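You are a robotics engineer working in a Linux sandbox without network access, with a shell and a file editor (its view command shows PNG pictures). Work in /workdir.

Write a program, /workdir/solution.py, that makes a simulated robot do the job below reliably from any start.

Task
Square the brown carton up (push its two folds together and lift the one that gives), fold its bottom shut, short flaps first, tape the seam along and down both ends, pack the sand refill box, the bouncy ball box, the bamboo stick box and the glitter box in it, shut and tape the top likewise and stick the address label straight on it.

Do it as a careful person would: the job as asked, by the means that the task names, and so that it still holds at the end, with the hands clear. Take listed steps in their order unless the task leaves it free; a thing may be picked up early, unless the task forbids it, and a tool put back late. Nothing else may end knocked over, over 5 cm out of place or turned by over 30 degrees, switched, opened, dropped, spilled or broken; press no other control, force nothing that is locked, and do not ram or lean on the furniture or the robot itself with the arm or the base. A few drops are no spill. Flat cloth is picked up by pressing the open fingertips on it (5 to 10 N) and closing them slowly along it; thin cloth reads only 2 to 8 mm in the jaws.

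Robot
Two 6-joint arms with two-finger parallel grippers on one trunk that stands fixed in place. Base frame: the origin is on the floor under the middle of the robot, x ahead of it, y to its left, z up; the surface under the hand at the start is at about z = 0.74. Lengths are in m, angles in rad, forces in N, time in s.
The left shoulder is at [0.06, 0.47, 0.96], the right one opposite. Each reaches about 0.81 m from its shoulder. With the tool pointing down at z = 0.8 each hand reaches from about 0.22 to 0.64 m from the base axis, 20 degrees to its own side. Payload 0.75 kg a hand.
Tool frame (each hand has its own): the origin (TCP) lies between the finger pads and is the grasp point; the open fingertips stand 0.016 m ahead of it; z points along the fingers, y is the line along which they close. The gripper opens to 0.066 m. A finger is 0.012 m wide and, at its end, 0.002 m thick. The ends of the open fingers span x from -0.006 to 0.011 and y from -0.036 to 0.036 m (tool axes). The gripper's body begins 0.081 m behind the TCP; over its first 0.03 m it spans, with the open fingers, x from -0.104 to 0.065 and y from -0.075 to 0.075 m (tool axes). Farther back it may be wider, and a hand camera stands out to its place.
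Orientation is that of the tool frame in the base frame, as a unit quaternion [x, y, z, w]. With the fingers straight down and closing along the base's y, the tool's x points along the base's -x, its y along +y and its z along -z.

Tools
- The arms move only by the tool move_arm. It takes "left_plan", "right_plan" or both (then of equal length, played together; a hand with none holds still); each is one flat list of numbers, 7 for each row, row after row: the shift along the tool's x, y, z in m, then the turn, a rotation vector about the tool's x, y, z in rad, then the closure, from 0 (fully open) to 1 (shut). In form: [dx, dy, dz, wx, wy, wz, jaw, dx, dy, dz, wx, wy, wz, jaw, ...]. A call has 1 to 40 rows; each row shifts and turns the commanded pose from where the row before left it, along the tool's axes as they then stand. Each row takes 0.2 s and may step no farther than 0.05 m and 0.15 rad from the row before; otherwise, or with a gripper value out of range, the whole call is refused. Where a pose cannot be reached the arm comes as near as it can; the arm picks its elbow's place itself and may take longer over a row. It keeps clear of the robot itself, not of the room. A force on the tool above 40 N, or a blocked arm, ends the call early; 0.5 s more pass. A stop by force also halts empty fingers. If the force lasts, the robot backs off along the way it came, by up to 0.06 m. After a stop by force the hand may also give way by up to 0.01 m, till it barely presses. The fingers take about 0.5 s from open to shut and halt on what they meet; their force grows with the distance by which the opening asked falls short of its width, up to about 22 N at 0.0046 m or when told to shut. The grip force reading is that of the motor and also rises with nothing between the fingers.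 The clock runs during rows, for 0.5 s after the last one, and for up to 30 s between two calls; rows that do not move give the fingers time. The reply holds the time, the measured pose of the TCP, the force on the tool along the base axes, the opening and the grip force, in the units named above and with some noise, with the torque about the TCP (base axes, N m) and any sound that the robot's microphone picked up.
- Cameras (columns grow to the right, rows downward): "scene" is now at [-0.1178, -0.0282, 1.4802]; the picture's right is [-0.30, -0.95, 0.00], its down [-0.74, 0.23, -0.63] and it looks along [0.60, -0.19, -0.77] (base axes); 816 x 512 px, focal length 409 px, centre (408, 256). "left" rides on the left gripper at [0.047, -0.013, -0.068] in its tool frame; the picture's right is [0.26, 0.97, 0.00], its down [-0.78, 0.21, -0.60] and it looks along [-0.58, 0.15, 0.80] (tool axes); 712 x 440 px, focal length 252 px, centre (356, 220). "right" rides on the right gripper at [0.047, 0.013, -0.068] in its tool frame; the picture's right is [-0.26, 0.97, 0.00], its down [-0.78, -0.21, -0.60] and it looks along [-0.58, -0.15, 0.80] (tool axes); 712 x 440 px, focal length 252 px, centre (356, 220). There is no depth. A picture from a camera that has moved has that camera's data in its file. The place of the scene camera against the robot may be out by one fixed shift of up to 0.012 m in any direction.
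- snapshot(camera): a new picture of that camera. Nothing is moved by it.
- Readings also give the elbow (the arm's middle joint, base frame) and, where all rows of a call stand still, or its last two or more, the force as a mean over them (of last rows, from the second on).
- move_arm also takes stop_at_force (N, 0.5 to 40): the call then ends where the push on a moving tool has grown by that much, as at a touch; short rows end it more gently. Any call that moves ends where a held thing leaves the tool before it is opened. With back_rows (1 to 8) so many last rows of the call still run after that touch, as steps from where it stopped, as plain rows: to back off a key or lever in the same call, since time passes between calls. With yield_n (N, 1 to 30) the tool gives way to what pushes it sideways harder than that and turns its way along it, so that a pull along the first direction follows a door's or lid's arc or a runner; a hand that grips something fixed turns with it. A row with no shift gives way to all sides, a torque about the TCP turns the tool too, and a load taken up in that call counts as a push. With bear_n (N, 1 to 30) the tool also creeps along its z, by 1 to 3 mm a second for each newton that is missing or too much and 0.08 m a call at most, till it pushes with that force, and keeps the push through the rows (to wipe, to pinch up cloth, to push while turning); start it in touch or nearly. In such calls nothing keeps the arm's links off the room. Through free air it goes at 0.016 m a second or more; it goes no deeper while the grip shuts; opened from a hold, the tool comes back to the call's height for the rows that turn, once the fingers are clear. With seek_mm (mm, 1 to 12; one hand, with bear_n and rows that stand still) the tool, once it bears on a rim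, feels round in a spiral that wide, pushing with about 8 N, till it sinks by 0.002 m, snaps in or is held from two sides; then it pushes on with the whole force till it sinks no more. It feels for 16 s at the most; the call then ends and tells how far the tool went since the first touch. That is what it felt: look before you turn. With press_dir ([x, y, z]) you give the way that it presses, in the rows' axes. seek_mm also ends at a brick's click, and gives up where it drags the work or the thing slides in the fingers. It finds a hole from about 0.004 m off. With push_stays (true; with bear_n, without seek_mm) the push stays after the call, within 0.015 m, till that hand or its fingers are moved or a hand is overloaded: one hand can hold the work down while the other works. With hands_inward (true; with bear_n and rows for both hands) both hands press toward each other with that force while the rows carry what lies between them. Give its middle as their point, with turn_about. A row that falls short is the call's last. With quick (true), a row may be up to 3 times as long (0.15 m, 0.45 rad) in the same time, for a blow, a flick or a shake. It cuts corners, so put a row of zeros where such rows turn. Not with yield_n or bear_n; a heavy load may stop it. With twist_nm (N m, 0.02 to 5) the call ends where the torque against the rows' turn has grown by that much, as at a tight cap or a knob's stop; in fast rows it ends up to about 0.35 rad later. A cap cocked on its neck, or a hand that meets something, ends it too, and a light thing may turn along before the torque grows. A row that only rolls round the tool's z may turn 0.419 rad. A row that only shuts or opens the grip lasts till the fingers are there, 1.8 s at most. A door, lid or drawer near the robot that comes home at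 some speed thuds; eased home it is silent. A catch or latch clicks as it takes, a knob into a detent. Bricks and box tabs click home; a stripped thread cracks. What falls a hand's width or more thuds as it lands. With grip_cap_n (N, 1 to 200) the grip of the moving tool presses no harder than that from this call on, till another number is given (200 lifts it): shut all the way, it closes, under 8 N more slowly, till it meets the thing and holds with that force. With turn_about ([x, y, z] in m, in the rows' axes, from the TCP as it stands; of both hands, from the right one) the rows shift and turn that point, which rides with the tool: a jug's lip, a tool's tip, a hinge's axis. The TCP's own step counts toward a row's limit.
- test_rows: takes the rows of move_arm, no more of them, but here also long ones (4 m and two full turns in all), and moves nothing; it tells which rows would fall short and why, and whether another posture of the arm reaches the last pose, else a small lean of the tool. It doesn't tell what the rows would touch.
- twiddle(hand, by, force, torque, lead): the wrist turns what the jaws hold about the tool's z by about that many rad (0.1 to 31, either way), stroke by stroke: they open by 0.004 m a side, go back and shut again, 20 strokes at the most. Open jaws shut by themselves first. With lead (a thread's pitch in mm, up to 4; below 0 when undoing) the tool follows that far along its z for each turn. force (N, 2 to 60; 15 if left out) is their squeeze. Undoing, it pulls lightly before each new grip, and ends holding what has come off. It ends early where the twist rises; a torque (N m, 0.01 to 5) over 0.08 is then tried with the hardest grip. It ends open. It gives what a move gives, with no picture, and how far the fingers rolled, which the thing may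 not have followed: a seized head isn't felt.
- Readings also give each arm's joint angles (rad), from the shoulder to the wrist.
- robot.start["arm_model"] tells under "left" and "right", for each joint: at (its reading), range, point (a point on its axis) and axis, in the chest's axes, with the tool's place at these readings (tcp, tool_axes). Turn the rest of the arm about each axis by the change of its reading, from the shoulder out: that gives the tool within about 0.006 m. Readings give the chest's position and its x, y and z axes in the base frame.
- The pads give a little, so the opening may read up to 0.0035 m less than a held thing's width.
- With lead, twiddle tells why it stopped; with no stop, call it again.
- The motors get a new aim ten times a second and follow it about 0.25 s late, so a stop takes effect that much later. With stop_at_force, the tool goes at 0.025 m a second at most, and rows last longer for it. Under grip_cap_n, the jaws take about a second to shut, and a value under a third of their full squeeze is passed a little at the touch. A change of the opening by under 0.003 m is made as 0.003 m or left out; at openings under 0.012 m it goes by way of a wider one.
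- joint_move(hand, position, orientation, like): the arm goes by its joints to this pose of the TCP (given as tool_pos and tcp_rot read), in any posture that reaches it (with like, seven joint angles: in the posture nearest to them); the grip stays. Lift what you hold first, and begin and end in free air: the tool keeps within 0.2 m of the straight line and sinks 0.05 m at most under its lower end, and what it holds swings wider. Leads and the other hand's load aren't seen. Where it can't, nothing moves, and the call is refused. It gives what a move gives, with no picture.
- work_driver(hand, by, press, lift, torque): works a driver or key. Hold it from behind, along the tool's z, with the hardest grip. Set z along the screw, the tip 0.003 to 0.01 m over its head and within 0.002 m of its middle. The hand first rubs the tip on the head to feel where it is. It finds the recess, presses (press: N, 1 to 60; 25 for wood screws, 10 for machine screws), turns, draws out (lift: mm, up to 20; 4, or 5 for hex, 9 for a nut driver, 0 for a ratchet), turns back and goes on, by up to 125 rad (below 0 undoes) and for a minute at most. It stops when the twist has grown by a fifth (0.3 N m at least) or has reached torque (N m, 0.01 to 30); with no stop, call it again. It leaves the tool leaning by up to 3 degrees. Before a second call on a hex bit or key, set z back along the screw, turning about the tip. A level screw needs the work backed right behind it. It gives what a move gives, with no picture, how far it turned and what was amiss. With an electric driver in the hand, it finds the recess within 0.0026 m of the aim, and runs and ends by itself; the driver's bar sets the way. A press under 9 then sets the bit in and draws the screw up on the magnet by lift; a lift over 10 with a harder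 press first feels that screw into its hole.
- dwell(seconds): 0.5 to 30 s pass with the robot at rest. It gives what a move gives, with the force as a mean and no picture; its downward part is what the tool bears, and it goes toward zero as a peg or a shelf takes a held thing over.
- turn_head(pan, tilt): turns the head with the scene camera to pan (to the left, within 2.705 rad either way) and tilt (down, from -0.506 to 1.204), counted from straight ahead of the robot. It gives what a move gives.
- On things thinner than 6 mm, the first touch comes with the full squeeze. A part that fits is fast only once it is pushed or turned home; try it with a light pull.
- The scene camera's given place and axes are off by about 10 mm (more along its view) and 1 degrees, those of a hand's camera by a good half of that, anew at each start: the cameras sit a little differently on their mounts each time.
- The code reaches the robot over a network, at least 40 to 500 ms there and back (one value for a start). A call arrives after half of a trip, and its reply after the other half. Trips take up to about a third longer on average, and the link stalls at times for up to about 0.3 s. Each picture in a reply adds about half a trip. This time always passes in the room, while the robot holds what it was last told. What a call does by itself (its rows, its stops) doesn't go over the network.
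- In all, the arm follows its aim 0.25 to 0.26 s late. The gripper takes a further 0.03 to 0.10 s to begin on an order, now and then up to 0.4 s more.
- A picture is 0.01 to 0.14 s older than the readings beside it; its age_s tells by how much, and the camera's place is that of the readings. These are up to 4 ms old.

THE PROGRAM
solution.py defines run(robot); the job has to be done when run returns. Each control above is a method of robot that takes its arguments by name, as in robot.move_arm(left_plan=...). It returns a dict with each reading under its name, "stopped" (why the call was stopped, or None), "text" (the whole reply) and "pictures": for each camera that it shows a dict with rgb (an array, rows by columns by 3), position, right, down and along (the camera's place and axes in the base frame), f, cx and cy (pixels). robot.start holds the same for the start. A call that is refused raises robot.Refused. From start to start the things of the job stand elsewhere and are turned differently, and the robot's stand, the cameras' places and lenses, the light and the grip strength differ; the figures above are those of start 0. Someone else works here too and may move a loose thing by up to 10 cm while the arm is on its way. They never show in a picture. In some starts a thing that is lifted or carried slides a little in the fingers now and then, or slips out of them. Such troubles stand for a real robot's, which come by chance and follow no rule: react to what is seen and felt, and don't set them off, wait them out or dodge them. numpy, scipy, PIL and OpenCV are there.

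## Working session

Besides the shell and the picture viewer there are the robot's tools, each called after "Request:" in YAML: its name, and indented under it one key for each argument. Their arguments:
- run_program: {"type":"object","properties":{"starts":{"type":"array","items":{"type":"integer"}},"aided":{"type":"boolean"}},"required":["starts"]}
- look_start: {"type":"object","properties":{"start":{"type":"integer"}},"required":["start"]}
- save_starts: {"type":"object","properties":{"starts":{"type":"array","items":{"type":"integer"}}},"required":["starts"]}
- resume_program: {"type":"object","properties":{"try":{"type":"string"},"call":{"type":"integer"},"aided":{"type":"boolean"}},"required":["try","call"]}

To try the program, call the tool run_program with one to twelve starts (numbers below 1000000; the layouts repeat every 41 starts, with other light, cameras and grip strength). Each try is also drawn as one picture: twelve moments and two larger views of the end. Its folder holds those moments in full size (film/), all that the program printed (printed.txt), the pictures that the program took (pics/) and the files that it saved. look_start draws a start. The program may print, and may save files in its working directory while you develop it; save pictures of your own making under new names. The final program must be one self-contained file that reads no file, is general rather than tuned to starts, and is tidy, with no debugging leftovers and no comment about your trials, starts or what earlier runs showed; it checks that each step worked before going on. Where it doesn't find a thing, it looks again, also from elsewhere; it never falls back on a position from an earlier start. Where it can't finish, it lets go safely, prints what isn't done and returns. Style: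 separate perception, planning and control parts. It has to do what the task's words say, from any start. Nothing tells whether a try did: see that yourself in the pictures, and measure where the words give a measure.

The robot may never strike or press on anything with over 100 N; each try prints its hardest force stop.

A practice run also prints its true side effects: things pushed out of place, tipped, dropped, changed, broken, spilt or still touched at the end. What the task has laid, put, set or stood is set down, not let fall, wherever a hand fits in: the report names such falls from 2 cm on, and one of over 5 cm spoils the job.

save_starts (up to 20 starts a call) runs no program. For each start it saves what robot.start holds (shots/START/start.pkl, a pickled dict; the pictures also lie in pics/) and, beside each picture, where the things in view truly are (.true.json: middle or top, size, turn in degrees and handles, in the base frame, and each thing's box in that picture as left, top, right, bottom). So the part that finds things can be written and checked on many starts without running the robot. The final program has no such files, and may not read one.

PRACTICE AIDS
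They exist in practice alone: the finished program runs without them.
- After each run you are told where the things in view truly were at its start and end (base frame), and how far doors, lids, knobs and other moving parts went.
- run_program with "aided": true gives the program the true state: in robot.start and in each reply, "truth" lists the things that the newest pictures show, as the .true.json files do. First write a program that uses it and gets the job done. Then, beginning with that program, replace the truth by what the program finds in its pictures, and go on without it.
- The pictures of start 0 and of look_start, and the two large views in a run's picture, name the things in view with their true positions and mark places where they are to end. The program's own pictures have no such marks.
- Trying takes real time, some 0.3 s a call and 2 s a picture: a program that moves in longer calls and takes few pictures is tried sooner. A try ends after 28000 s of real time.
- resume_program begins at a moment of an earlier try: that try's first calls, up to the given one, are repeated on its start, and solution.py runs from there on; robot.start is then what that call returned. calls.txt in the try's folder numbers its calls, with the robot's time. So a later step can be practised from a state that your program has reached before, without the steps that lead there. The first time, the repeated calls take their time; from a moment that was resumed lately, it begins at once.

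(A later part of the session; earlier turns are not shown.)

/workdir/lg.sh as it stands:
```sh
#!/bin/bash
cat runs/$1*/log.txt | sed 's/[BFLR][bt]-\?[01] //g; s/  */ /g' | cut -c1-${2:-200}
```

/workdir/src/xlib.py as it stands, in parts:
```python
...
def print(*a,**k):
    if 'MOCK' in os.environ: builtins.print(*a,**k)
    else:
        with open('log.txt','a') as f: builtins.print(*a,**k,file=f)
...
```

Request:
run_program:
  starts: [12,21,24]
  aided: true

```text
start 12: the program ran to its end; ended at 68 s after 66 calls; force stops 6, the hardest at 40 N; side effects: none; picture: runs/020_start12/film.png
truly, at the start (base frame, m): brown carton middle [0.448, -0.09, 0.742], turned -90.0 degrees; sand refill box middle [0.334, 0.169, 0.758], turned -137.0 degrees; brown carton inside top [0.403, -0.09, 0.813], turned -90.0 degrees; bouncy ball box middle [0.451, 0.213, 0.757], turned 78.0 degrees; bamboo stick box middle [0.372, 0.082, 0.755], turned -92.0 degrees; glitter box middle [0.512, 0.047, 0.756], turned 73.0 degrees; address label middle [0.608, 0.13, 0.815], turned -90.0 degrees; brown carton back wall middle [0.448, -0.23, 0.751], turned to 178.0 degrees (shut 90.0, open 0.0); brown carton back bottom flap middle [0.362, -0.23, 0.751], turned to 0.0 degrees (shut 90.0, open 0.0); brown carton back top flap middle [0.534, -0.23, 0.751], turned to 0.0 degrees (shut 90.0, open 0.0); brown carton front bottom flap middle [0.362, -0.09, 0.742], turned to 0.0 degrees (shut 90.0, open 0.0); brown carton left wall middle [0.448, -0.06, 0.748], turned to 2.0 degrees (shut 90.0, open 0.0); brown carton left bottom flap middle [0.366, -0.06, 0.748], turned to 0.0 degrees (shut 90.0, open 0.0); brown carton front top flap middle [0.534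, -0.09, 0.742], turned to 0.0 degrees (shut 90.0, open 0.0); brown carton left top flap middle [0.53, -0.06, 0.748], turned to 0.0 degrees (shut 90.0, open 0.0); red tape gun middle [0.472, -0.453, 0.769], turned 5.0 degrees
truly, at the end (base frame, m): brown carton middle [0.461, -0.094, 0.742], turned -92.0 degrees; sand refill box middle [0.325, 0.187, 0.758], turned -136.0 degrees; brown carton inside top [0.416, -0.092, 0.813], turned -92.0 degrees; bouncy ball box middle [0.451, 0.213, 0.757], turned 78.0 degrees; bamboo stick box middle [0.291, 0.081, 0.755], turned -91.0 degrees; glitter box middle [0.53, 0.179, 0.756], turned 88.0 degrees; address label middle [0.611, 0.132, 0.815], turned -92.0 degrees; brown carton right bottom flap middle [0.371, -0.26, 0.745], turned to 0.7 degrees (shut 90.0, open 0.0); brown carton back bottom flap middle [0.369, -0.23, 0.751], turned to -0.7 degrees (shut 90.0, open 0.0); brown carton left bottom flap middle [0.38, -0.06, 0.748], turned to 0.4 degrees (shut 90.0, open 0.0); brown carton back wall middle [0.455, -0.233, 0.751], turned to 178.0 degrees (shut 90.0, open 0.0); brown carton left wall middle [0.462, -0.064, 0.748], turned to 2.0 degrees (shut 90.0, open 0.0); brown carton front bottom flap middle [0.375, -0.09, 0.742], turned to 0.0 degrees (shut 90.0, open 0.0); red tape gun middle [0.472, -0.453, 0.769], turned 5.0 degrees; brown carton back top flap middle [0.541, -0.237, 0.751], turned to 0.0 degrees (shut 90.0, open 0.0); brown carton left top flap middle [0.544, -0.067, 0.748], turned to 0.0 degrees (shut 90.0, open 0.0)
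truly, parts that move: brown carton back wall turns from 90 (shut) to 0 (open) degrees: 178 at the start, 178 to 178 on the way, 178 at the end; brown carton back bottom flap turns from 90 (shut) to 0 (open) degrees: 0 at the start, -0.7 to 0 on the way, -0.7 at the end; brown carton back top flap turns from 90 (shut) to 0 (open) degrees: 0 at the start, 0 to 0 on the way, 0 at the end; brown carton front bottom flap turns from 90 (shut) to 0 (open) degrees: 0 at the start, -0.1 to 0 on the way, 0 at the end; brown carton left wall turns from 90 (shut) to 0 (open) degrees: 2 at the start, 2 to 2 on the way, 2 at the end; brown carton left bottom flap turns from 90 (shut) to 0 (open) degrees: 0 at the start, 0 to 0.4 on the way, 0.4 at the end; brown carton front top flap turns from 90 (shut) to 0 (open) degrees: 0 at the start, 0 to 0.1 on the way, 0.1 at the end; brown carton left top flap turns from 90 (shut) to 0 (open) degrees: 0 at the start, 0 to 0 on the way, 0 at the end

start 21: the program ran to its end; ended at 43 s after 27 calls; force stops 0; side effects: order carton left is still touched; order gun is still touched; picture: runs/020_start21/film.png
truly, at the start (base frame, m): brown carton middle [0.448, -0.09, 0.742], turned -90.0 degrees; sand refill box middle [0.336, 0.212, 0.758], turned 81.0 degrees; brown carton inside top [0.403, -0.09, 0.813], turned -90.0 degrees; bouncy ball box middle [0.512, 0.194, 0.757], turned -61.0 degrees; bamboo stick box middle [0.328, 0.066, 0.755], turned -128.0 degrees; glitter box middle [0.506, 0.055, 0.756], turned 129.0 degrees; address label middle [0.608, 0.13, 0.815], turned -90.0 degrees; brown carton left bottom flap middle [0.366, -0.06, 0.748], turned to 0.0 degrees (shut 90.0, open 0.0);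 brown carton front bottom flap middle [0.362, -0.09, 0.742], turned to 0.0 degrees (shut 90.0, open 0.0); brown carton back bottom flap middle [0.362, -0.23, 0.751], turned to 0.0 degrees (shut 90.0, open 0.0); brown carton left wall middle [0.448, -0.06, 0.748], turned to 2.0 degrees (shut 90.0, open 0.0); label feeder middle [0.634, 0.13, 0.777], turned -90.0 degrees; brown carton back wall middle [0.448, -0.23, 0.751], turned to 178.0 degrees (shut 90.0, open 0.0); brown carton left top flap middle [0.53, -0.06, 0.748], turned to 0.0 degrees (shut 90.0, open 0.0); brown carton front top flap middle [0.534, -0.09, 0.742], turned to 0.0 degrees (shut 90.0, open 0.0); brown carton back top flap middle [0.534, -0.23, 0.751], turned to 0.0 degrees (shut 90.0, open 0.0)
truly, at the end (base frame, m): brown carton middle [0.451, -0.094, 0.742], turned -91.0 degrees; sand refill box middle [0.336, 0.212, 0.758], turned 81.0 degrees; brown carton inside top [0.407, -0.093, 0.814], turned -91.0 degrees; bouncy ball box middle [0.512, 0.194, 0.757], turned -61.0 degrees; bamboo stick box middle [0.328, 0.066, 0.755], turned -128.0 degrees; glitter box middle [0.426, 0.107, 0.756], turned 131.0 degrees; address label middle [0.608, 0.13, 0.815], turned -90.0 degrees; brown carton left wall middle [0.452, -0.064, 0.748], turned to 2.0 degrees (shut 90.0, open 0.0); red tape gun middle [0.327, -0.16, 0.99], turned -116.0 degrees; brown carton left top flap middle [0.534, -0.065, 0.748], turned to 0.0 degrees (shut 90.0, open 0.0); brown carton front top flap middle [0.538, -0.095, 0.742], turned to 0.1 degrees (shut 90.0, open 0.0); brown carton left bottom flap middle [0.369, -0.063, 0.748], turned to 0.2 degrees (shut 90.0, open 0.0); brown carton front bottom flap middle [0.365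, -0.093, 0.742], turned to 0.0 degrees (shut 90.0, open 0.0); label feeder middle [0.634, 0.13, 0.777], turned -90.0 degrees; brown carton back wall middle [0.45, -0.234, 0.751], turned to 178.0 degrees (shut 90.0, open 0.0); brown carton back top flap middle [0.536, -0.235, 0.751], turned to 0.0 degrees (shut 90.0, open 0.0)
truly, parts that move: brown carton left bottom flap turns from 90 (shut) to 0 (open) degrees: 0 at the start, 0 to 0.3 on the way, 0.2 at the end; brown carton front bottom flap turns from 90 (shut) to 0 (open) degrees: 0 at the start, 0 to 0 on the way, 0 at the end; brown carton back bottom flap turns from 90 (shut) to 0 (open) degrees: 0 at the start, 0 to 0.8 on the way, 0.8 at the end; brown carton left wall turns from 90 (shut) to 0 (open) degrees: 2 at the start, 2 to 2 on the way, 2 at the end; brown carton back wall turns from 90 (shut) to 0 (open) degrees: 178 at the start, 178 to 178 on the way, 178 at the end; brown carton left top flap turns from 90 (shut) to 0 (open) degrees: 0 at the start, 0 to 0 on the way, 0 at the end; brown carton front top flap turns from 90 (shut) to 0 (open) degrees: 0 at the start, 0 to 0.1 on the way, 0.1 at the end; brown carton back top flap turns from 90 (shut) to 0 (open) degrees: 0 at the start, 0 to 0 on the way, 0 at the end

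start 24: the program ran to its end; ended at 55 s after 43 calls; force stops 0; side effects: order carton left is still touched; picture: runs/020_start24/film.png
truly, at the start (base frame, m): brown carton middle [0.448, -0.09, 0.742], turned -90.0 degrees; sand refill box middle [0.348, 0.175, 0.758], turned -92.0 degrees; brown carton inside top [0.403, -0.09, 0.813], turned -90.0 degrees; bouncy ball box middle [0.461, 0.144, 0.757], turned 96.0 degrees; bamboo stick box middle [0.348, 0.085, 0.755], turned -92.0 degrees; glitter box middle [0.516, 0.074, 0.756], turned -83.0 degrees; address label middle [0.608, 0.13, 0.815], turned -90.0 degrees; brown carton front bottom flap middle [0.362, -0.09, 0.742], turned to 0.0 degrees (shut 90.0, open 0.0); brown carton left bottom flap middle [0.366, -0.06, 0.748], turned to 0.0 degrees (shut 90.0, open 0.0); brown carton back bottom flap middle [0.362, -0.23, 0.751], turned to 0.0 degrees (shut 90.0, open 0.0); brown carton left wall middle [0.448, -0.06, 0.748], turned to 2.0 degrees (shut 90.0, open 0.0); brown carton back wall middle [0.448, -0.23, 0.751], turned to 178.0 degrees (shut 90.0, open 0.0); brown carton left top flap middle [0.53, -0.06, 0.748], turned to 0.0 degrees (shut 90.0, open 0.0); brown carton front top flap middle [0.534, -0.09, 0.742], turned to 0.0 degrees (shut 90.0, open 0.0); brown carton back top flap middle [0.534, -0.23, 0.751], turned to 0.0 degrees (shut 90.0, open 0.0); red tape gun middle [0.472, -0.453, 0.769], turned 5.0 degrees
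truly, at the end (base frame, m): brown carton middle [0.48, -0.089, 0.742], turned -76.0 degrees; sand refill box middle [0.348, 0.175, 0.758], turned -92.0 degrees; brown carton inside top [0.436, -0.1, 0.813], turned -76.0 degrees; bouncy ball box middle [0.461, 0.144, 0.757], turned 96.0 degrees; bamboo stick box middle [0.348, 0.085, 0.755], turned -92.0 degrees; glitter box middle [0.516, 0.074, 0.756], turned -83.0 degrees; address label middle [0.608, 0.13, 0.815], turned -90.0 degrees; brown carton left wall middle [0.472, -0.06, 0.748], turned to 2.0 degrees (shut 90.0, open 0.0); brown carton left bottom flap middle [0.392, -0.079, 0.748], turned to 0.0 degrees (shut 90.0, open 0.0); brown carton left top flap middle [0.552, -0.04, 0.748], turned to 0.0 degrees (shut 90.0, open 0.0); brown carton front bottom flap middle [0.396, -0.11, 0.742], turned to 0.1 degrees (shut 90.0, open 0.0); brown carton back bottom flap middle [0.429, -0.245, 0.751], turned to -0.8 degrees (shut 90.0, open 0.0); brown carton front top flap middle [0.563, -0.068, 0.742], turned to 0.0 degrees (shut 90.0, open 0.0); brown carton back wall middle [0.513, -0.225, 0.751], turned to 178.0 degrees (shut 90.0, open 0.0); label feeder middle [0.634, 0.13, 0.777], turned -90.0 degrees; brown carton back top flap middle [0.597, -0.204, 0.75], turned to 0.2 degrees (shut 90.0, open 0.0)
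truly, parts that move: brown carton front bottom flap turns from 90 (shut) to 0 (open) degrees: 0 at the start, 0 to 0.1 on the way, 0.1 at the end; brown carton left bottom flap turns from 90 (shut) to 0 (open) degrees: 0 at the start, 0 to 0 on the way, 0 at the end; brown carton back bottom flap turns from 90 (shut) to 0 (open) degrees: 0 at the start, -1.8 to 0 on the way, -0.8 at the end; brown carton left wall turns from 90 (shut) to 0 (open) degrees: 2 at the start, 2 to 2 on the way, 2 at the end; brown carton back wall turns from 90 (shut) to 0 (open) degrees: 178 at the start, 178 to 178 on the way, 178 at the end; brown carton left top flap turns from 90 (shut) to 0 (open) degrees: 0 at the start, 0 to 0 on the way, 0 at the end; brown carton front top flap turns from 90 (shut) to 0 (open) degrees: 0 at the start, 0 to 0 on the way, 0 at the end; brown carton back top flap turns from 90 (shut) to 0 (open) degrees: 0 at the start, 0 to 0.2 on the way, 0.2 at the end
```

```bash
cd /workdir; ./lg.sh 020_start12 170 | head -60; echo; ./lg.sh 020_start21 200; echo; ./lg.sh 020_start24 170
```

```text
t26 > C[0.448, -0.09, 0.742] y-90.0 t0 Bw178 Lw2 l[525 183 879]F[ 0 -1 -6] r[ 410 -212 985]F[1 1 0]
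variant 12 14
t33 > C[0.449, -0.091, 0.742] y-90.0 t0 Bw178 Lw2 l[391 8 760]F[-12 21 8] r[ 389 -299 766]F[ -9 -12 6]
t35 > C[0.454, -0.094, 0.742] y-91.0 t0 Bw178 Lw2 l[397 6 760]F[-15 35 13] r[ 390 -300 766]F[ -5 -23 -6]
t35.8 l [401 7 759] e[0 0 0] F[ 7 -7 1] op0 r [ 391 -301 769] e[0 0 0] F[-1 -3 3] op66 stopped in row 2 (left hand): the force on the tool passed its limit at 40 N (the r
t36 > C[0.457, -0.096, 0.743] y-92.0 t1 Bw178 Lw2 l[401 7 759]F[ 7 -7 1] r[ 391 -301 769]F[-1 -3 3]
t38.2 l [401 6 759] e[0 0 0] F[ 3 -2 3] op0 r [ 391 -301 782] e[0 0 0] F[ 0 -2 2] op66 stopped in row 9 (left hand): the force on the tool passed its limit at 40 N (the r
t38 > C[0.457, -0.096, 0.747] y-92.0 t3 Bw178 Lw2 l[401 6 759]F[ 3 -2 3] r[ 391 -301 782]F[ 0 -2 2]
t40 > C[0.452, -0.092, 0.742] y-91.0 t0 Bw178 Lw2 l[386 28 760]F[ 11 -14 -7] r[ 387 -318 772]F[ 8 4 -7]
variant 20 14
t47 > C[0.454, -0.093, 0.742] y-91.0 t0 Bw178 Lw2 l[396 9 758]F[-12 23 10] r[ 387 -300 766]F[-11 -14 6]
t48 > C[0.459, -0.097, 0.742] y-92.0 t0 Bw178 Lw2 l[403 6 758]F[-15 33 16] r[ 389 -302 767]F[ -6 -25 -4]
t49.5 l [404 6 758] e[0 0 0] F[-1 2 2] op0 r [ 388 -303 767] e[0 0 0] F[ 3 -1 1] op66 stopped in row 2 (left hand): the force on the tool passed its limit at 40 N (the re
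t50 > C[0.46, -0.098, 0.742] y-92.0 t0 Bw178 Lw2 l[404 6 758]F[-1 2 2] r[ 388 -303 767]F[ 3 -1 1]
t52.1 l [408 5 758] e[0 0 0] F[-2 4 2] op0 r [ 390 -302 787] e[-1 0 0] F[ 0 -2 4] op66 stopped in row 9 (left hand): the force on the tool passed its limit at 40 N (the r
t52 > C[0.464, -0.099, 0.748] y-93.0 t4 Bw178 Lw2 l[408 5 758]F[-2 4 2] r[ 390 -302 787]F[ 0 -2 4]
t55 > C[0.456, -0.093, 0.742] y-92.0 t0 Bw178 Lw2 l[393 29 761]F[ 11 -13 -7] r[ 382 -314 771]F[10 3 -6]
variant 5 14
t61 > C[0.46, -0.095, 0.742] y-92.0 t0 Bw178 Lw2 l[403 6 759]F[-12 25 8] r[ 388 -300 765]F[-11 -13 4]
t63 > C[0.463, -0.097, 0.742] y-93.0 t0 Bw178 Lw2 l[407 4 759]F[-16 35 12] r[ 389 -300 766]F[ -6 -22 -4]
t63.7 l [410 5 759] e[0 0 1] F[ 12 -15 4] op0 r [ 389 -301 766] e[0 0 0] F[3 0 1] op66 stopped in row 2 (left hand): the force on the tool passed its limit at 40 N (the r
t64 > C[0.466, -0.098, 0.742] y-93.0 t0 Bw178 Lw2 l[410 5 759]F[ 12 -15 4] r[ 389 -301 766]F[3 0 1]
t66.0 l [411 5 759] e[0 0 0] F[-6 9 4] op0 r [ 392 -300 784] e[0 0 0] F[ 0 -1 2] op66 stopped in row 8 (left hand): the force on the tool passed its limit at 40 N (the re
t66 > C[0.468, -0.098, 0.747] y-93.0 t3 Bw178 Lw2 l[411 5 759]F[-6 9 4] r[ 392 -300 784]F[ 0 -1 2]

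t26 > C[0.451, -0.094, 0.742] y-91.0 t0 Bw178 Lw2 redtapegun[0.414, -0.06, 0.908] y-3.0 t88 l[486 6 763]F[-1 1 11] r[370 -56 946]F[1 1 9]
gun centre err [-3. 1. -1.] handle [-2. -1. -5.] roller [445. -60. 758.]
t31 > C[0.451, -0.094, 0.742] y-91.0 t0 Bw178 Lw2 redtapegun[0.338, -0.118, 0.988] y-5.0 t88 l[485 5 763]F[-1 2 10] r[ 297 -114 1025]F[ 0 3 -11]
gun centre err [-7. 1. -2.] handle [-6. -0. -5.] roller [ 362. -123. 833.]
t38 > C[0.451, -0.094, 0.742] y-91.0 t0 Bw178 Lw2 redtapegun[0.336, -0.295, 0.914] y-99.0 t86 l[486 5 763]F[-1 0 10] r[ 348 -260 961]F[-2 3 18]
gun centre err [-3. -1. 7.] handle [-2. -1. -0.] roller [ 345. -299. 762.]
t43 > C[0.451, -0.094, 0.742] y-91.0 t0 Bw178 Lw2 redtapegun[0.328, -0.16, 0.99] y-116.0 t81 l[486 5 763]F[-2 2 10] r[ 346 -124 1035]F[ -3 -11 -6]
gun centre err [-4. 1. 11.] handle [-2. 0. -2.] roller [ 335. -163. 836.]

t8 > C[0.452, -0.096, 0.742] y-90.0 t0 Bw178 Lw2 l[434 5 764]F[-9 10 11] r[ 355 -241 771]F[-7 -6 4]
t9 > C[0.453, -0.096, 0.742] y-90.0 t0 Bw178 Lw2 l[434 5 764]F[-9 10 11] r[ 359 -240 789]F[-2 -2 -7]
t10 > C[0.453, -0.096, 0.742] y-90.0 t0 Bw178 Lw2 l[434 4 764]F[-8 8 12] r[ 365 -241 803]F[-2 -2 -8]
t12 > C[0.453, -0.096, 0.742] y-90.0 t0 Bw178 Lw2 l[434 4 764]F[-8 8 10] r[ 376 -241 817]F[-2 -2 -7]
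t13 > C[0.453, -0.097, 0.742] y-90.0 t0 Bw178 Lw2 l[434 4 764]F[-6 7 11] r[ 349 -241 818]F[ 8 8 -5]
t18 > C[0.48, -0.087, 0.764] y-76.0 t13 Bb-2 Bw178 Lw2 l[439 5 764]F[-4 4 10] r[ 420 -243 825]F[-11 -9 2]
t20 > C[0.479, -0.088, 0.742] y-76.0 t0 Bw178 Lw2 l[438 5 764]F[-2 4 9] r[ 373 -241 828]F[ 9 8 -5]
t21 > C[0.479, -0.089, 0.742] y-76.0 t0 Bw178 Lw2 l[438 5 764]F[-2 3 10] r[ 420 -242 827]F[-8 -7 2]
t33 > C[0.479, -0.089, 0.742] y-76.0 t0 Bw178 Lw2 l[438 5 764]F[-1 2 11] r[ 373 -241 829]F[ 9 8 -3]
t33 > C[0.48, -0.089, 0.742] y-76.0 t0 Bw178 Lw2 l[438 5 764]F[-1 2 11] r[ 373 -241 829]F[ 9 8 -3]
t46 > C[0.48, -0.089, 0.742] y-76.0 t0 Bw178 Lw2 l[438 5 764]F[-1 2 11] r[ 449 -241 826]F[-10 -6 1]
t47 > C[0.48, -0.089, 0.742] y-76.0 t0 Bw178 Lw2 l[438 5 764]F[ 0 2 10] r[ 393 -241 820]F[ 9 7 -5]
t49 > C[0.48, -0.089, 0.742] y-76.0 t0 Bw178 Lw2 l[438 4 764]F[ 0 2 10] r[ 394 -242 791]F[-8 -6 2]
t51 > C[0.48, -0.089, 0.742] y-76.0 t0 Bw178 Lw2 l[438 4 764]F[ 0 1 10] r[ 394 -240 805]F[-2 -2 -7]
t52 > C[0.48, -0.089, 0.742] y-76.0 t0 Bw178 Lw2 l[438 4 764]F[-1 2 10] r[ 395 -237 820]F[-2 -1 -7]
t53 > C[0.48, -0.089, 0.742] y-76.0 t0 Bw178 Lw2 l[438 4 764]F[-1 2 11] r[ 395 -223 854]F[-2 -2 -7]
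t55 > C[0.48, -0.089, 0.742] y-76.0 t0 Bw178 Lw2 l[438 4 764]F[ 0 2 10] r[ 395 -199 883]F[-1 -1 -7]
```

View /workdir/runs/020_start24/film.png

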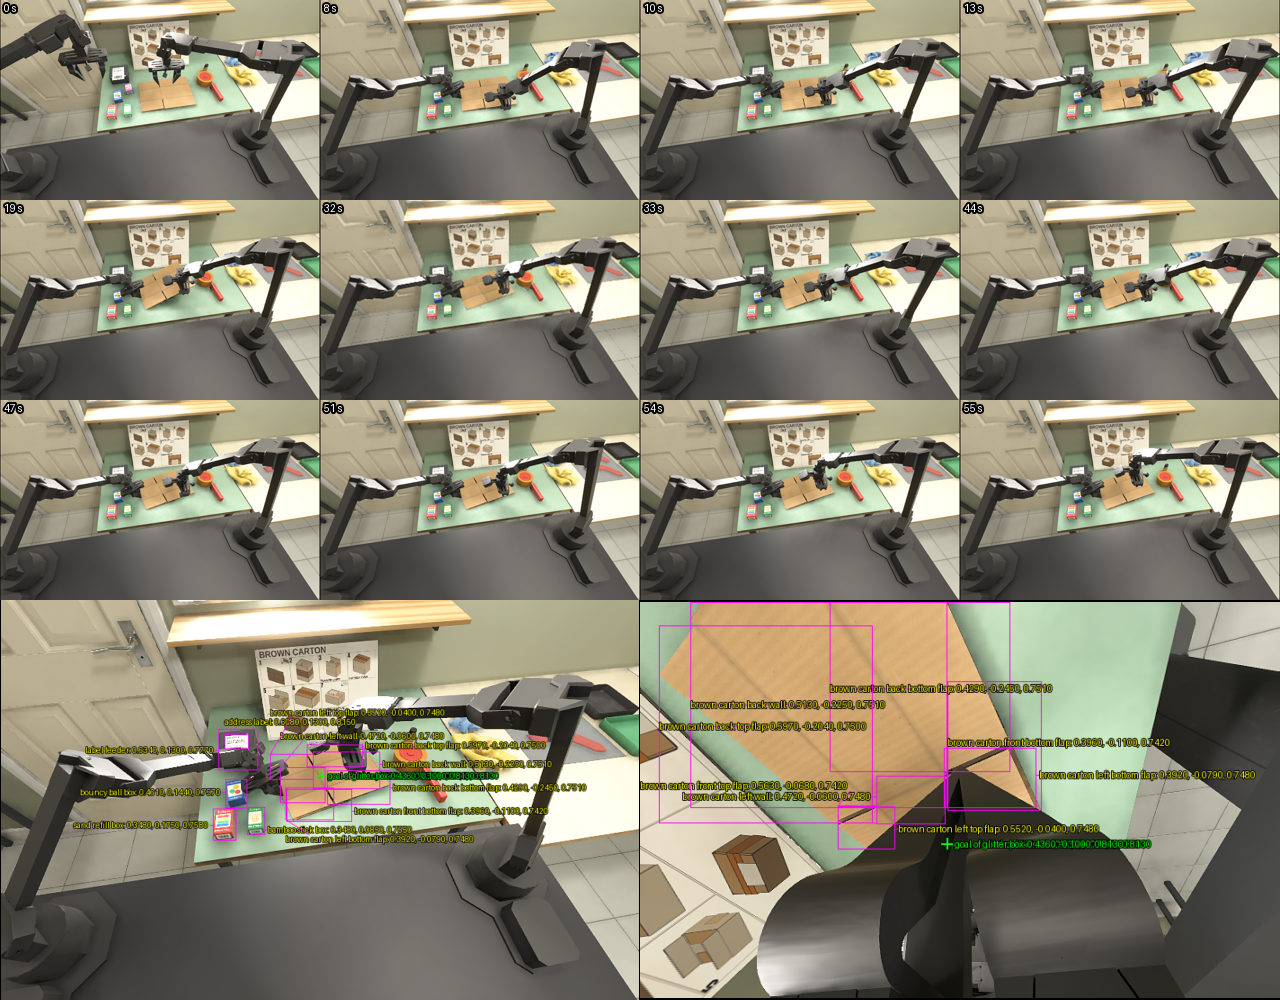

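```bash
cd /workdir; ls runs/020_start21 runs/020_start21/film runs/020_start21/pics; cat runs/020_start21/printed.txt | head; cat last.py mont.py; cat src/x3.py
```

```text
runs/020_start21:
arms.pkl
calls.txt
film
film.png
log.txt
pics
printed.txt
solution.py

runs/020_start21/film:
00_0s.png
01_8s.png
02_13s.png
03_22s.png
04_27s.png
05_27s.png
06_27s.png
07_31s.png
08_38s.png
09_38s.png
10_43s.png
11_43s.png

runs/020_start21/pics:
000_left.json
000_left.png
000_right.json
000_right.png
000_scene.json
000_scene.png
021_scene.json
021_scene.png
024_scene.json
024_scene.png
029_scene.json
029_scene.png
032_scene.json
032_scene.png
"""last.py RUN cols scale idx... : montage of a run's pictures (indices into sorted pics after the start ones; negative ok)"""
import sys,glob
from mont import mont
r=sys.argv[1]; d=sorted(glob.glob(f'runs/{r}*'))[-1]
f=[x for x in sorted(glob.glob(d+'/pics/*.png'))][3:]
sel=sys.argv[4:]
if sel and not sel[0].lstrip('-').isdigit(): f=[x for x in f if sel[0] in x]; sel=sel[1:]
if sel: f=[f[int(i)] for i in sel]
print([x.split('/')[-1][:-4] for x in f])
mont(f,int(sys.argv[2]),'v/a.png',float(sys.argv[3]))
import sys
from PIL import Image
def mont(files, cols, out, scale=1.0, crop=None):
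    ims=[Image.open(f).convert('RGB') for f in files]
    if crop: ims=[i.crop(crop) for i in ims]
    w=int(max(i.width for i in ims)*scale);h=int(max(i.height for i in ims)*scale)
    rows=(len(ims)+cols-1)//cols
    M=Image.new('RGB',(w*cols,h*rows))
    for k,i in enumerate(ims):
        M.paste(i.resize((int(i.width*scale),int(i.height*scale)),Image.LANCZOS),((k%cols)*w,(k//cols)*h))
    M.save(out)
if __name__=='__main__':
    mont(sys.argv[4:],int(sys.argv[2]),sys.argv[1],float(sys.argv[3]))
def lean(t,side): return axes([0,side*np.sin(rad(t)),-np.cos(rad(t))],[0,1,0])
def opened(a): return a.thing('brown carton left wall')['now']>4 or a.thing('brown carton back wall')['now']<176
def expB(a):
    movebox(a,'bamboo stick box',(0.30,0.07),rad(0)); movebox(a,'glitter box',(0.53,0.18),rad(0))
    x=0.448; a.set_jaw('left',0);a.set_jaw('right',0)
    for tl,tr in ((22,18),(16,12),(28,24),(28,12)):
        a.state(); c=a.thing('brown carton')['centre']; x=c[0]; yl=c[1]+0.1; yr=yl-0.34
        print('variant',tl,tr); RL,RR=lean(tl,-1),lean(tr,1)
        a.swing(left=tip_at([x,yl+0.015,0.80],RL),right=tip_at([x,yr-0.015,0.80],RR))
        a.go(left=tip_at([x,yl+0.012,0.755],RL),right=tip_at([x,yr-0.012,0.755],RR)); a.settle('left','right')
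        a.go(left=tip_at([x,yl+0.012,0.740],RL),right=tip_at([x,yr-0.012,0.743],RR),shift=0.005)
        for d,dz in ((0.015,0),(0.033,0.002),(0.038,0.02)):
            a.go(left=tip_at([x,yl-d,0.738],RL),right=tip_at([x,yr+d,0.743+dz],RR),shift=0.005); a.state()
        if opened(a): return
        a.go(left=tip_at([x,yl-0.01,0.738],RL),right=tip_at([x,yr+0.01,0.743],RR),shift=0.005)
        a.go(left=tip_at([x,yl+0.015,0.75],RL),right=tip_at([x,yr-0.015,0.75],RR),shift=0.01)
def expA(a):
    a.set_jaw('left',0);a.set_jaw('right',0)
    RL=axes([np.sin(rad(20)),-0.06,-np.cos(rad(20))],[1,0,0]); RR=lean(25,1)
    for z in (0.7475,0.7495,0.7455):
        a.state(); c=a.thing('brown carton')['centre']; xe=c[0]-0.1205; yl=c[1]+0.1; yr=yl-0.34; x=c[0]-0.04; y=yl-0.085
        print('variant',z)
        a.swing(left=tip_at([xe-0.015,y,0.80],RL),right=tip_at([x,yr-0.015,0.80],RR))
        a.go(left=tip_at([xe-0.012,y,z],RL),right=tip_at([x,yr-0.012,0.755],RR),shift=0.01); a.settle('left','right')
        a.go(left=tip_at([xe+0.008,y,z],RL),shift=0.004); a.state(); a.snap('left')
        a.go(left=tip_at([xe+0.008,y,0.734],RL),right=tip_at([x,yr-0.012,0.742],RR),shift=0.004); a.state(); a.snap('left')
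        for dy,dz in ((0.004,0),(0.008,0.015),(0.014,0.035)):
            a.go(right=tip_at([x,yr+dy,0.742+dz],RR),shift=0.004); a.state()
        a.snap('left')
        ok=opened(a)
        a.go(right=tip_at([x,yr-0.02,0.77],RR),shift=0.006); a.state()
        a.go(left=tip_at([xe-0.02,y,0.76],RL),shift=0.01); a.state()
        if ok: return
def expC(a):
    g=a.thing('red tape gun'); h=np.array(g['handles'][0]); yaw=rad(g['yaw']); G=pose(h,rot_z(yaw))
    for t,along in ((45,0.03),(0,0.045)):
        a.state(also=['gun']); g=a.thing('red tape gun'); h=np.array(g['handles'][0]); yaw=rad(g['yaw']); G=pose(h,rot_z(yaw))
        R=G[:3,:3]@axes([np.sin(rad(t)),0,-np.cos(rad(t))],[0,1,0]); p=apply(G,[along,0,-0.006]); T=pose(p,R)
        a.set_jaw('right',1); a.swing(right=shifted(T,[0,0,0.1])); a.go(right=shifted(T,[0,0,0.04])); a.settle('right'); a.snap('right')
        a.go(right=T); a.settle('right'); a.snap('right'); a.grip(right=0); a.state(also=['gun']); print('open',a.opening('right'),a.reading['right_grasp_force'])
        a.go(right=shifted(T,[0,0,0.08]),shift=0.015); a.state(also=['gun']); a.snap('right'); print(a.thing('red tape gun'))
        a.robot.dwell(seconds=4); a.state(also=['gun'])
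        a.go(right=shifted(T,[0,0,0.0]),shift=0.01); a.grip(right=1); a.go(right=shifted(T,[0,0,0.1]))
def run(robot):
    n=which(robot); a=X(robot,OFFS[n]); {12:expB,21:expC,24:expA}[n](a)
```

View /workdir/runs/020_start21/film.png

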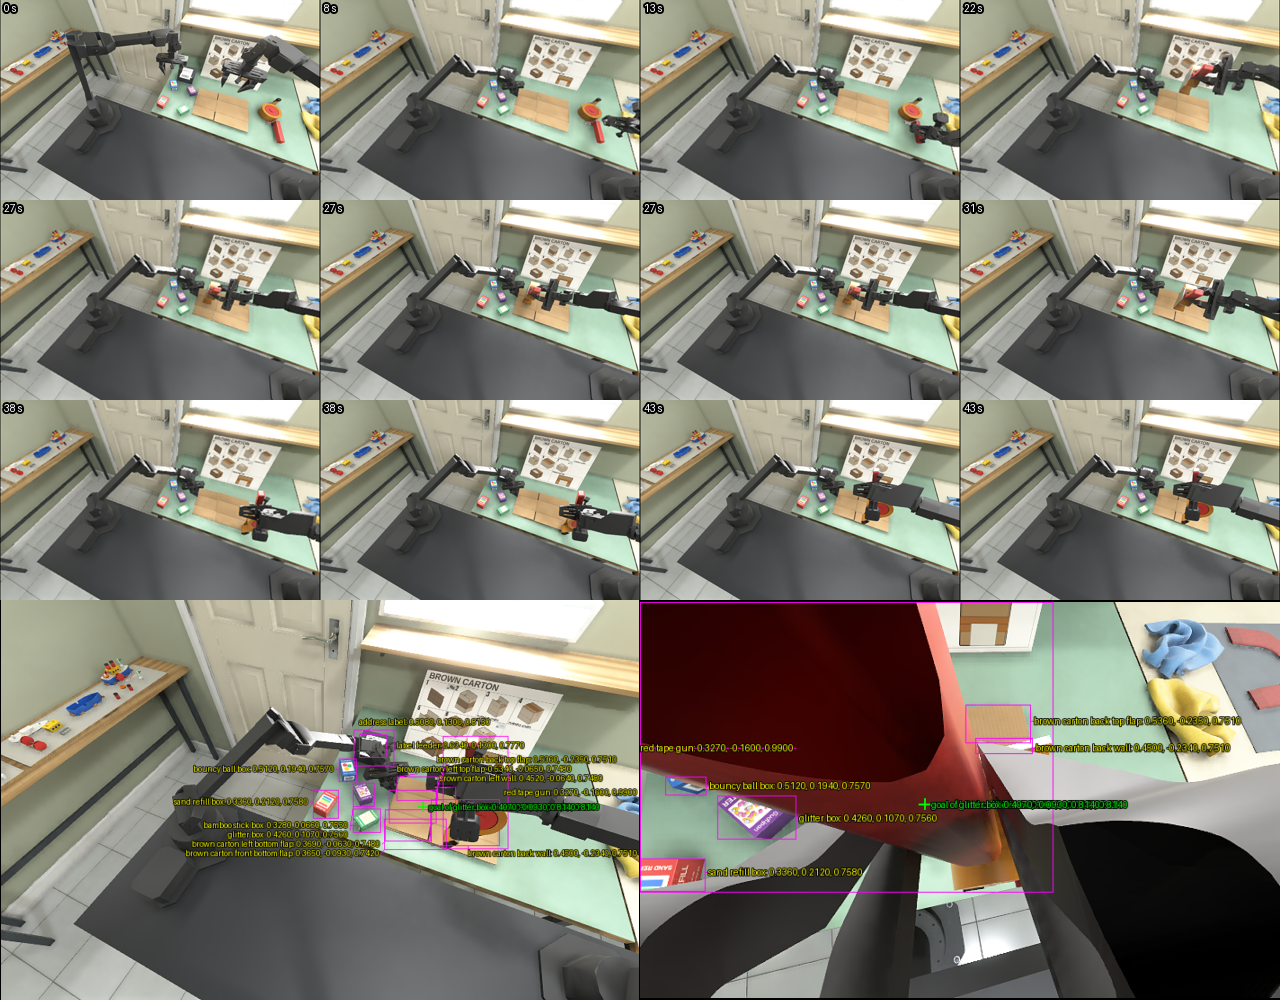

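```bash
cd /workdir; python3 - <<'E'
from PIL import Image
a=Image.open('runs/020_start21/film/07_31s.png'); print(a.size)
w,h=a.size
c=a.crop((int(w*.55),int(h*.25),int(w*.95),int(h*.75))).resize((640,500),Image.LANCZOS)
b=Image.open('runs/020_start21/film/11_43s.png').crop((int(w*.55),int(h*.25),int(w*.95),int(h*.75))).resize((640,500),Image.LANCZOS)
M=Image.new('RGB',(1280,500)); M.paste(c,(0,0)); M.paste(b,(640,0)); M.save('v/a.png')
E
ls v | head -50
```

```text
(640, 400)
a.png
b.png
cal.pkl
```

View /workdir/v/a.png

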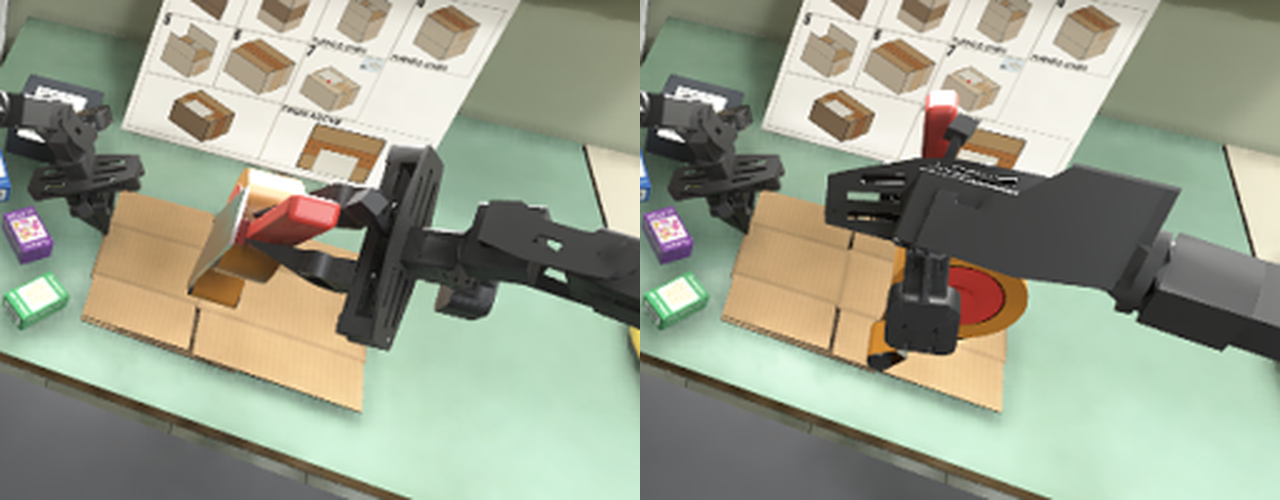

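```bash
cd /workdir; cat src/x4.py; ./lg.sh 012_start12 150 | tail -12; ./lg.sh 014_start12 150; cat mock.py
```

```text
def lean(t,side): return axes([0,side*np.sin(rad(t)),-np.cos(rad(t))],[0,1,0])
def run(robot):
    a=X(robot); a.load('012_start12'); a.state()
    pl=apply(a.pose('left'),[0,0,TIP]); pr=apply(a.pose('right'),[0,0,TIP]); u=vec(0.19,0.98,0); w=vec(0.98,-0.19,0)
    for th in (8,14,22,35,50,65,80,90,98):
        t=min(48,28+0.3*(th-6)); sq=0.012 if th<30 else 0.006
        a.go(left=tip_at(pl-[0,0,0.003]-u*0.003,lean(t,-1)),right=tip_at(pr+u*(sq+0.14*(1-np.cos(rad(th))))+EZ*0.14*(np.sin(rad(th))-0.105),lean(12+0.15*th,1)),shift=0.01); a.state()
    a.go(right=shifted(a.aim('right'),[0,-0.06,0.0]),shift=0.01); a.state()
    robot.dwell(seconds=3); a.state()
    a.go(left=shifted(a.aim('left'),[0,0.03,0.08]),shift=0.01); a.state()
    robot.dwell(seconds=10); a.state()
resume at 80.3 80.2
t80 > C[0.46, -0.067, 0.747] y-101.0 t3 Bw174 Lw6 Rw6 l[479 38 758]F[ 9 -7 2] r[ 455 -319 772]F[ 0 -3 3]
t82 > C[0.465, -0.061, 0.748] y-102.0 t3 Bw175 Lw5 Rw5 l[487 44 758]F[-14 14 8] r[ 456 -313 775]F[-12 -8 2]
t83 > C[0.466, -0.06, 0.753] y-102.0 t6 Bw175 Lw5 Rw5 l[488 44 758]F[14 -7 -4] r[ 457 -310 790]F[-2 -4 -7]
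t84 > C[0.467, -0.059, 0.758] y-102.0 t9 Bw175 Lw5 Rw5 l[488 45 757]F[11 -4 -3] r[ 459 -306 809]F[-1 -5 -6]
t85 > C[0.468, -0.057, 0.767] y-102.0 t14 Bw175 Lw5 Rw5 l[489 47 757]F[11 -2 -2] r[ 460 -299 837]F[-2 -7 -6]
t87 > C[0.472, -0.052, 0.775] y-101.0 t19 Bw175 Lw5 Rw5 l[491 50 756]F[12 2 3] r[ 469 -286 865]F[ -3 -15 -2]
t88 > C[0.473, -0.064, 0.753] y-101.0 t5 Bw118 Lw62 Rw62 l[494 45 762]F[ 2 4 12] r[ 470 -243 882]F[-12 -8 0]
t90 > C[0.474, -0.067, 0.753] y-101.0 t6 Bw100 Lw80 Rw80 l[494 44 765]F[ 2 2 12] r[ 477 -208 894]F[-14 -8 0]
t91 > C[0.476, -0.067, 0.756] y-99.0 t7 Bw92 Lw88 Rw88 l[494 44 765]F[ 1 2 13] r[ 480 -185 895]F[-12 -8 -1]
t92 > C[0.48, -0.067, 0.763] y-97.0 t8 Bw87 Lw93 Rw93 l[494 44 765]F[ 2 3 14] r[ 484 -168 894]F[-12 -9 2]
t94 > C[0.482, -0.066, 0.766] y-96.0 t10 Bw116 Lw64 Rw64 l[494 44 765]F[ 0 3 13] r[ 485 -222 895]F[12 6 -4]
t94 > C[0.482, -0.066, 0.767] y-96.0 t10 Bw116 Lw64 Rw64 l[494 44 765]F[ 0 3 13] r[ 485 -222 895]F[12 6 -4]
t101 > C[0.48, -0.036, 0.803] y-90.0 t15 Bw118 Lw62 Rw62 l[480 73 825]F[12 -7 -9] r[ 484 -223 895]F[ 9 2 -4]
t101 > C[0.491, -0.035, 0.807] y-83.0 t29 Bw118 Lw62 Rw62 l[480 73 825]F[12 -7 -9] r[ 484 -223 895]F[ 9 2 -4]
"""kinematic dry run: python3 mock.py START"""
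import os,sys,pickle,json,numpy as np,importlib
from scipy.spatial.transform import Rotation
os.environ['MOCK']='1'
import solution as S
class Mock:
    class Refused(Exception): pass
    def __init__(s,n):
        s.start=pickle.load(open(f'shots/{n}/start.pkl','rb'))
        D={}
        for c in('scene','left','right'):
            for t in json.load(open(f'shots/{n}/pics/000_{c}.true.json'))['things']: D[t['name']]=t
        s.start['truth']=list(D.values()); s.t=float(os.environ.get('T0',0)); s.start['t']=s.t; s.o=dict(s.start); s.n=0
        s.T={h:S.pose(s.o[h+'_tool_pos'],Rotation.from_quat(s.o[h+'_tcp_rot']).as_matrix()) for h in('left','right')}
        s.q={h:S.joints_of(s.o,h) for h in s.T}
    def move_arm(s,**kw):
        s.n+=1
        for h in s.T:
            if h+'_plan' not in kw: continue
            rows=np.array(kw[h+'_plan']).reshape(-1,7); assert 1<=len(rows)<=40
            for i,r in enumerate(rows):
                assert np.linalg.norm(r[:3])<=0.05 and np.linalg.norm(r[3:6])<=0.15,r
                s.T[h]=s.T[h]@S.pose(r[:3],S.turn(r[3:6]))
                q=S.inverse(h,s.T[h],s.q[h],0.0)
                if q is None: print('!! UNREACHABLE',h,'call',s.n,'row',i,s.T[h][:3,3].round(3),s.T[h][:3,2].round(2))
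                else:
                    if np.abs(q-s.q[h]).max()>0.6: print('!! JUMP',h,'call',s.n,'row',i,s.q[h].round(2),q.round(2))
                    s.q[h]=q
            s.o[h+'_tool_pos']=list(s.T[h][:3,3]); s.o[h+'_tcp_rot']=list(Rotation.from_matrix(s.T[h][:3,:3]).as_quat())
            s.o[h+'_joint angles']=list(np.insert(s.q[h]*S.JOINT_SIGN[h],2,0)); s.o[h+'_opening']=round(0.066*(1-rows[-1,6]),3)
        s.t+=0.6+0.2*len(rows); s.o['t']=s.t
        return dict(s.o)
    def joint_move(s,hand,position,orientation,like):
        s.T[hand]=S.pose(position,Rotation.from_quat(orientation).as_matrix()); s.q[hand]=np.delete(like,2)*S.JOINT_SIGN[hand]; s.t+=2
        return s.move_arm(**{hand+'_plan':[0]*6+[1-s.o[hand+'_opening']/0.066]})
    def snapshot(s,camera): return dict(s.o,truth=s.start['truth'])
    def __getattr__(s,k): return lambda **kw: dict(s.o)
if __name__=='__main__':
    import io,contextlib
    m=Mock(int(sys.argv[1])); b=io.StringIO()
    try:
        with contextlib.redirect_stdout(b): S.run(m)
    finally:
        L=b.getvalue().splitlines()
        print('\n'.join(L if len(sys.argv)>2 else [l for l in L if l.startswith('!!') or l.startswith('#')][:20])); print('mock t',round(m.t),'calls',m.n)cat: 'runs/012_start12*/log.txt': No such file or directory
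```

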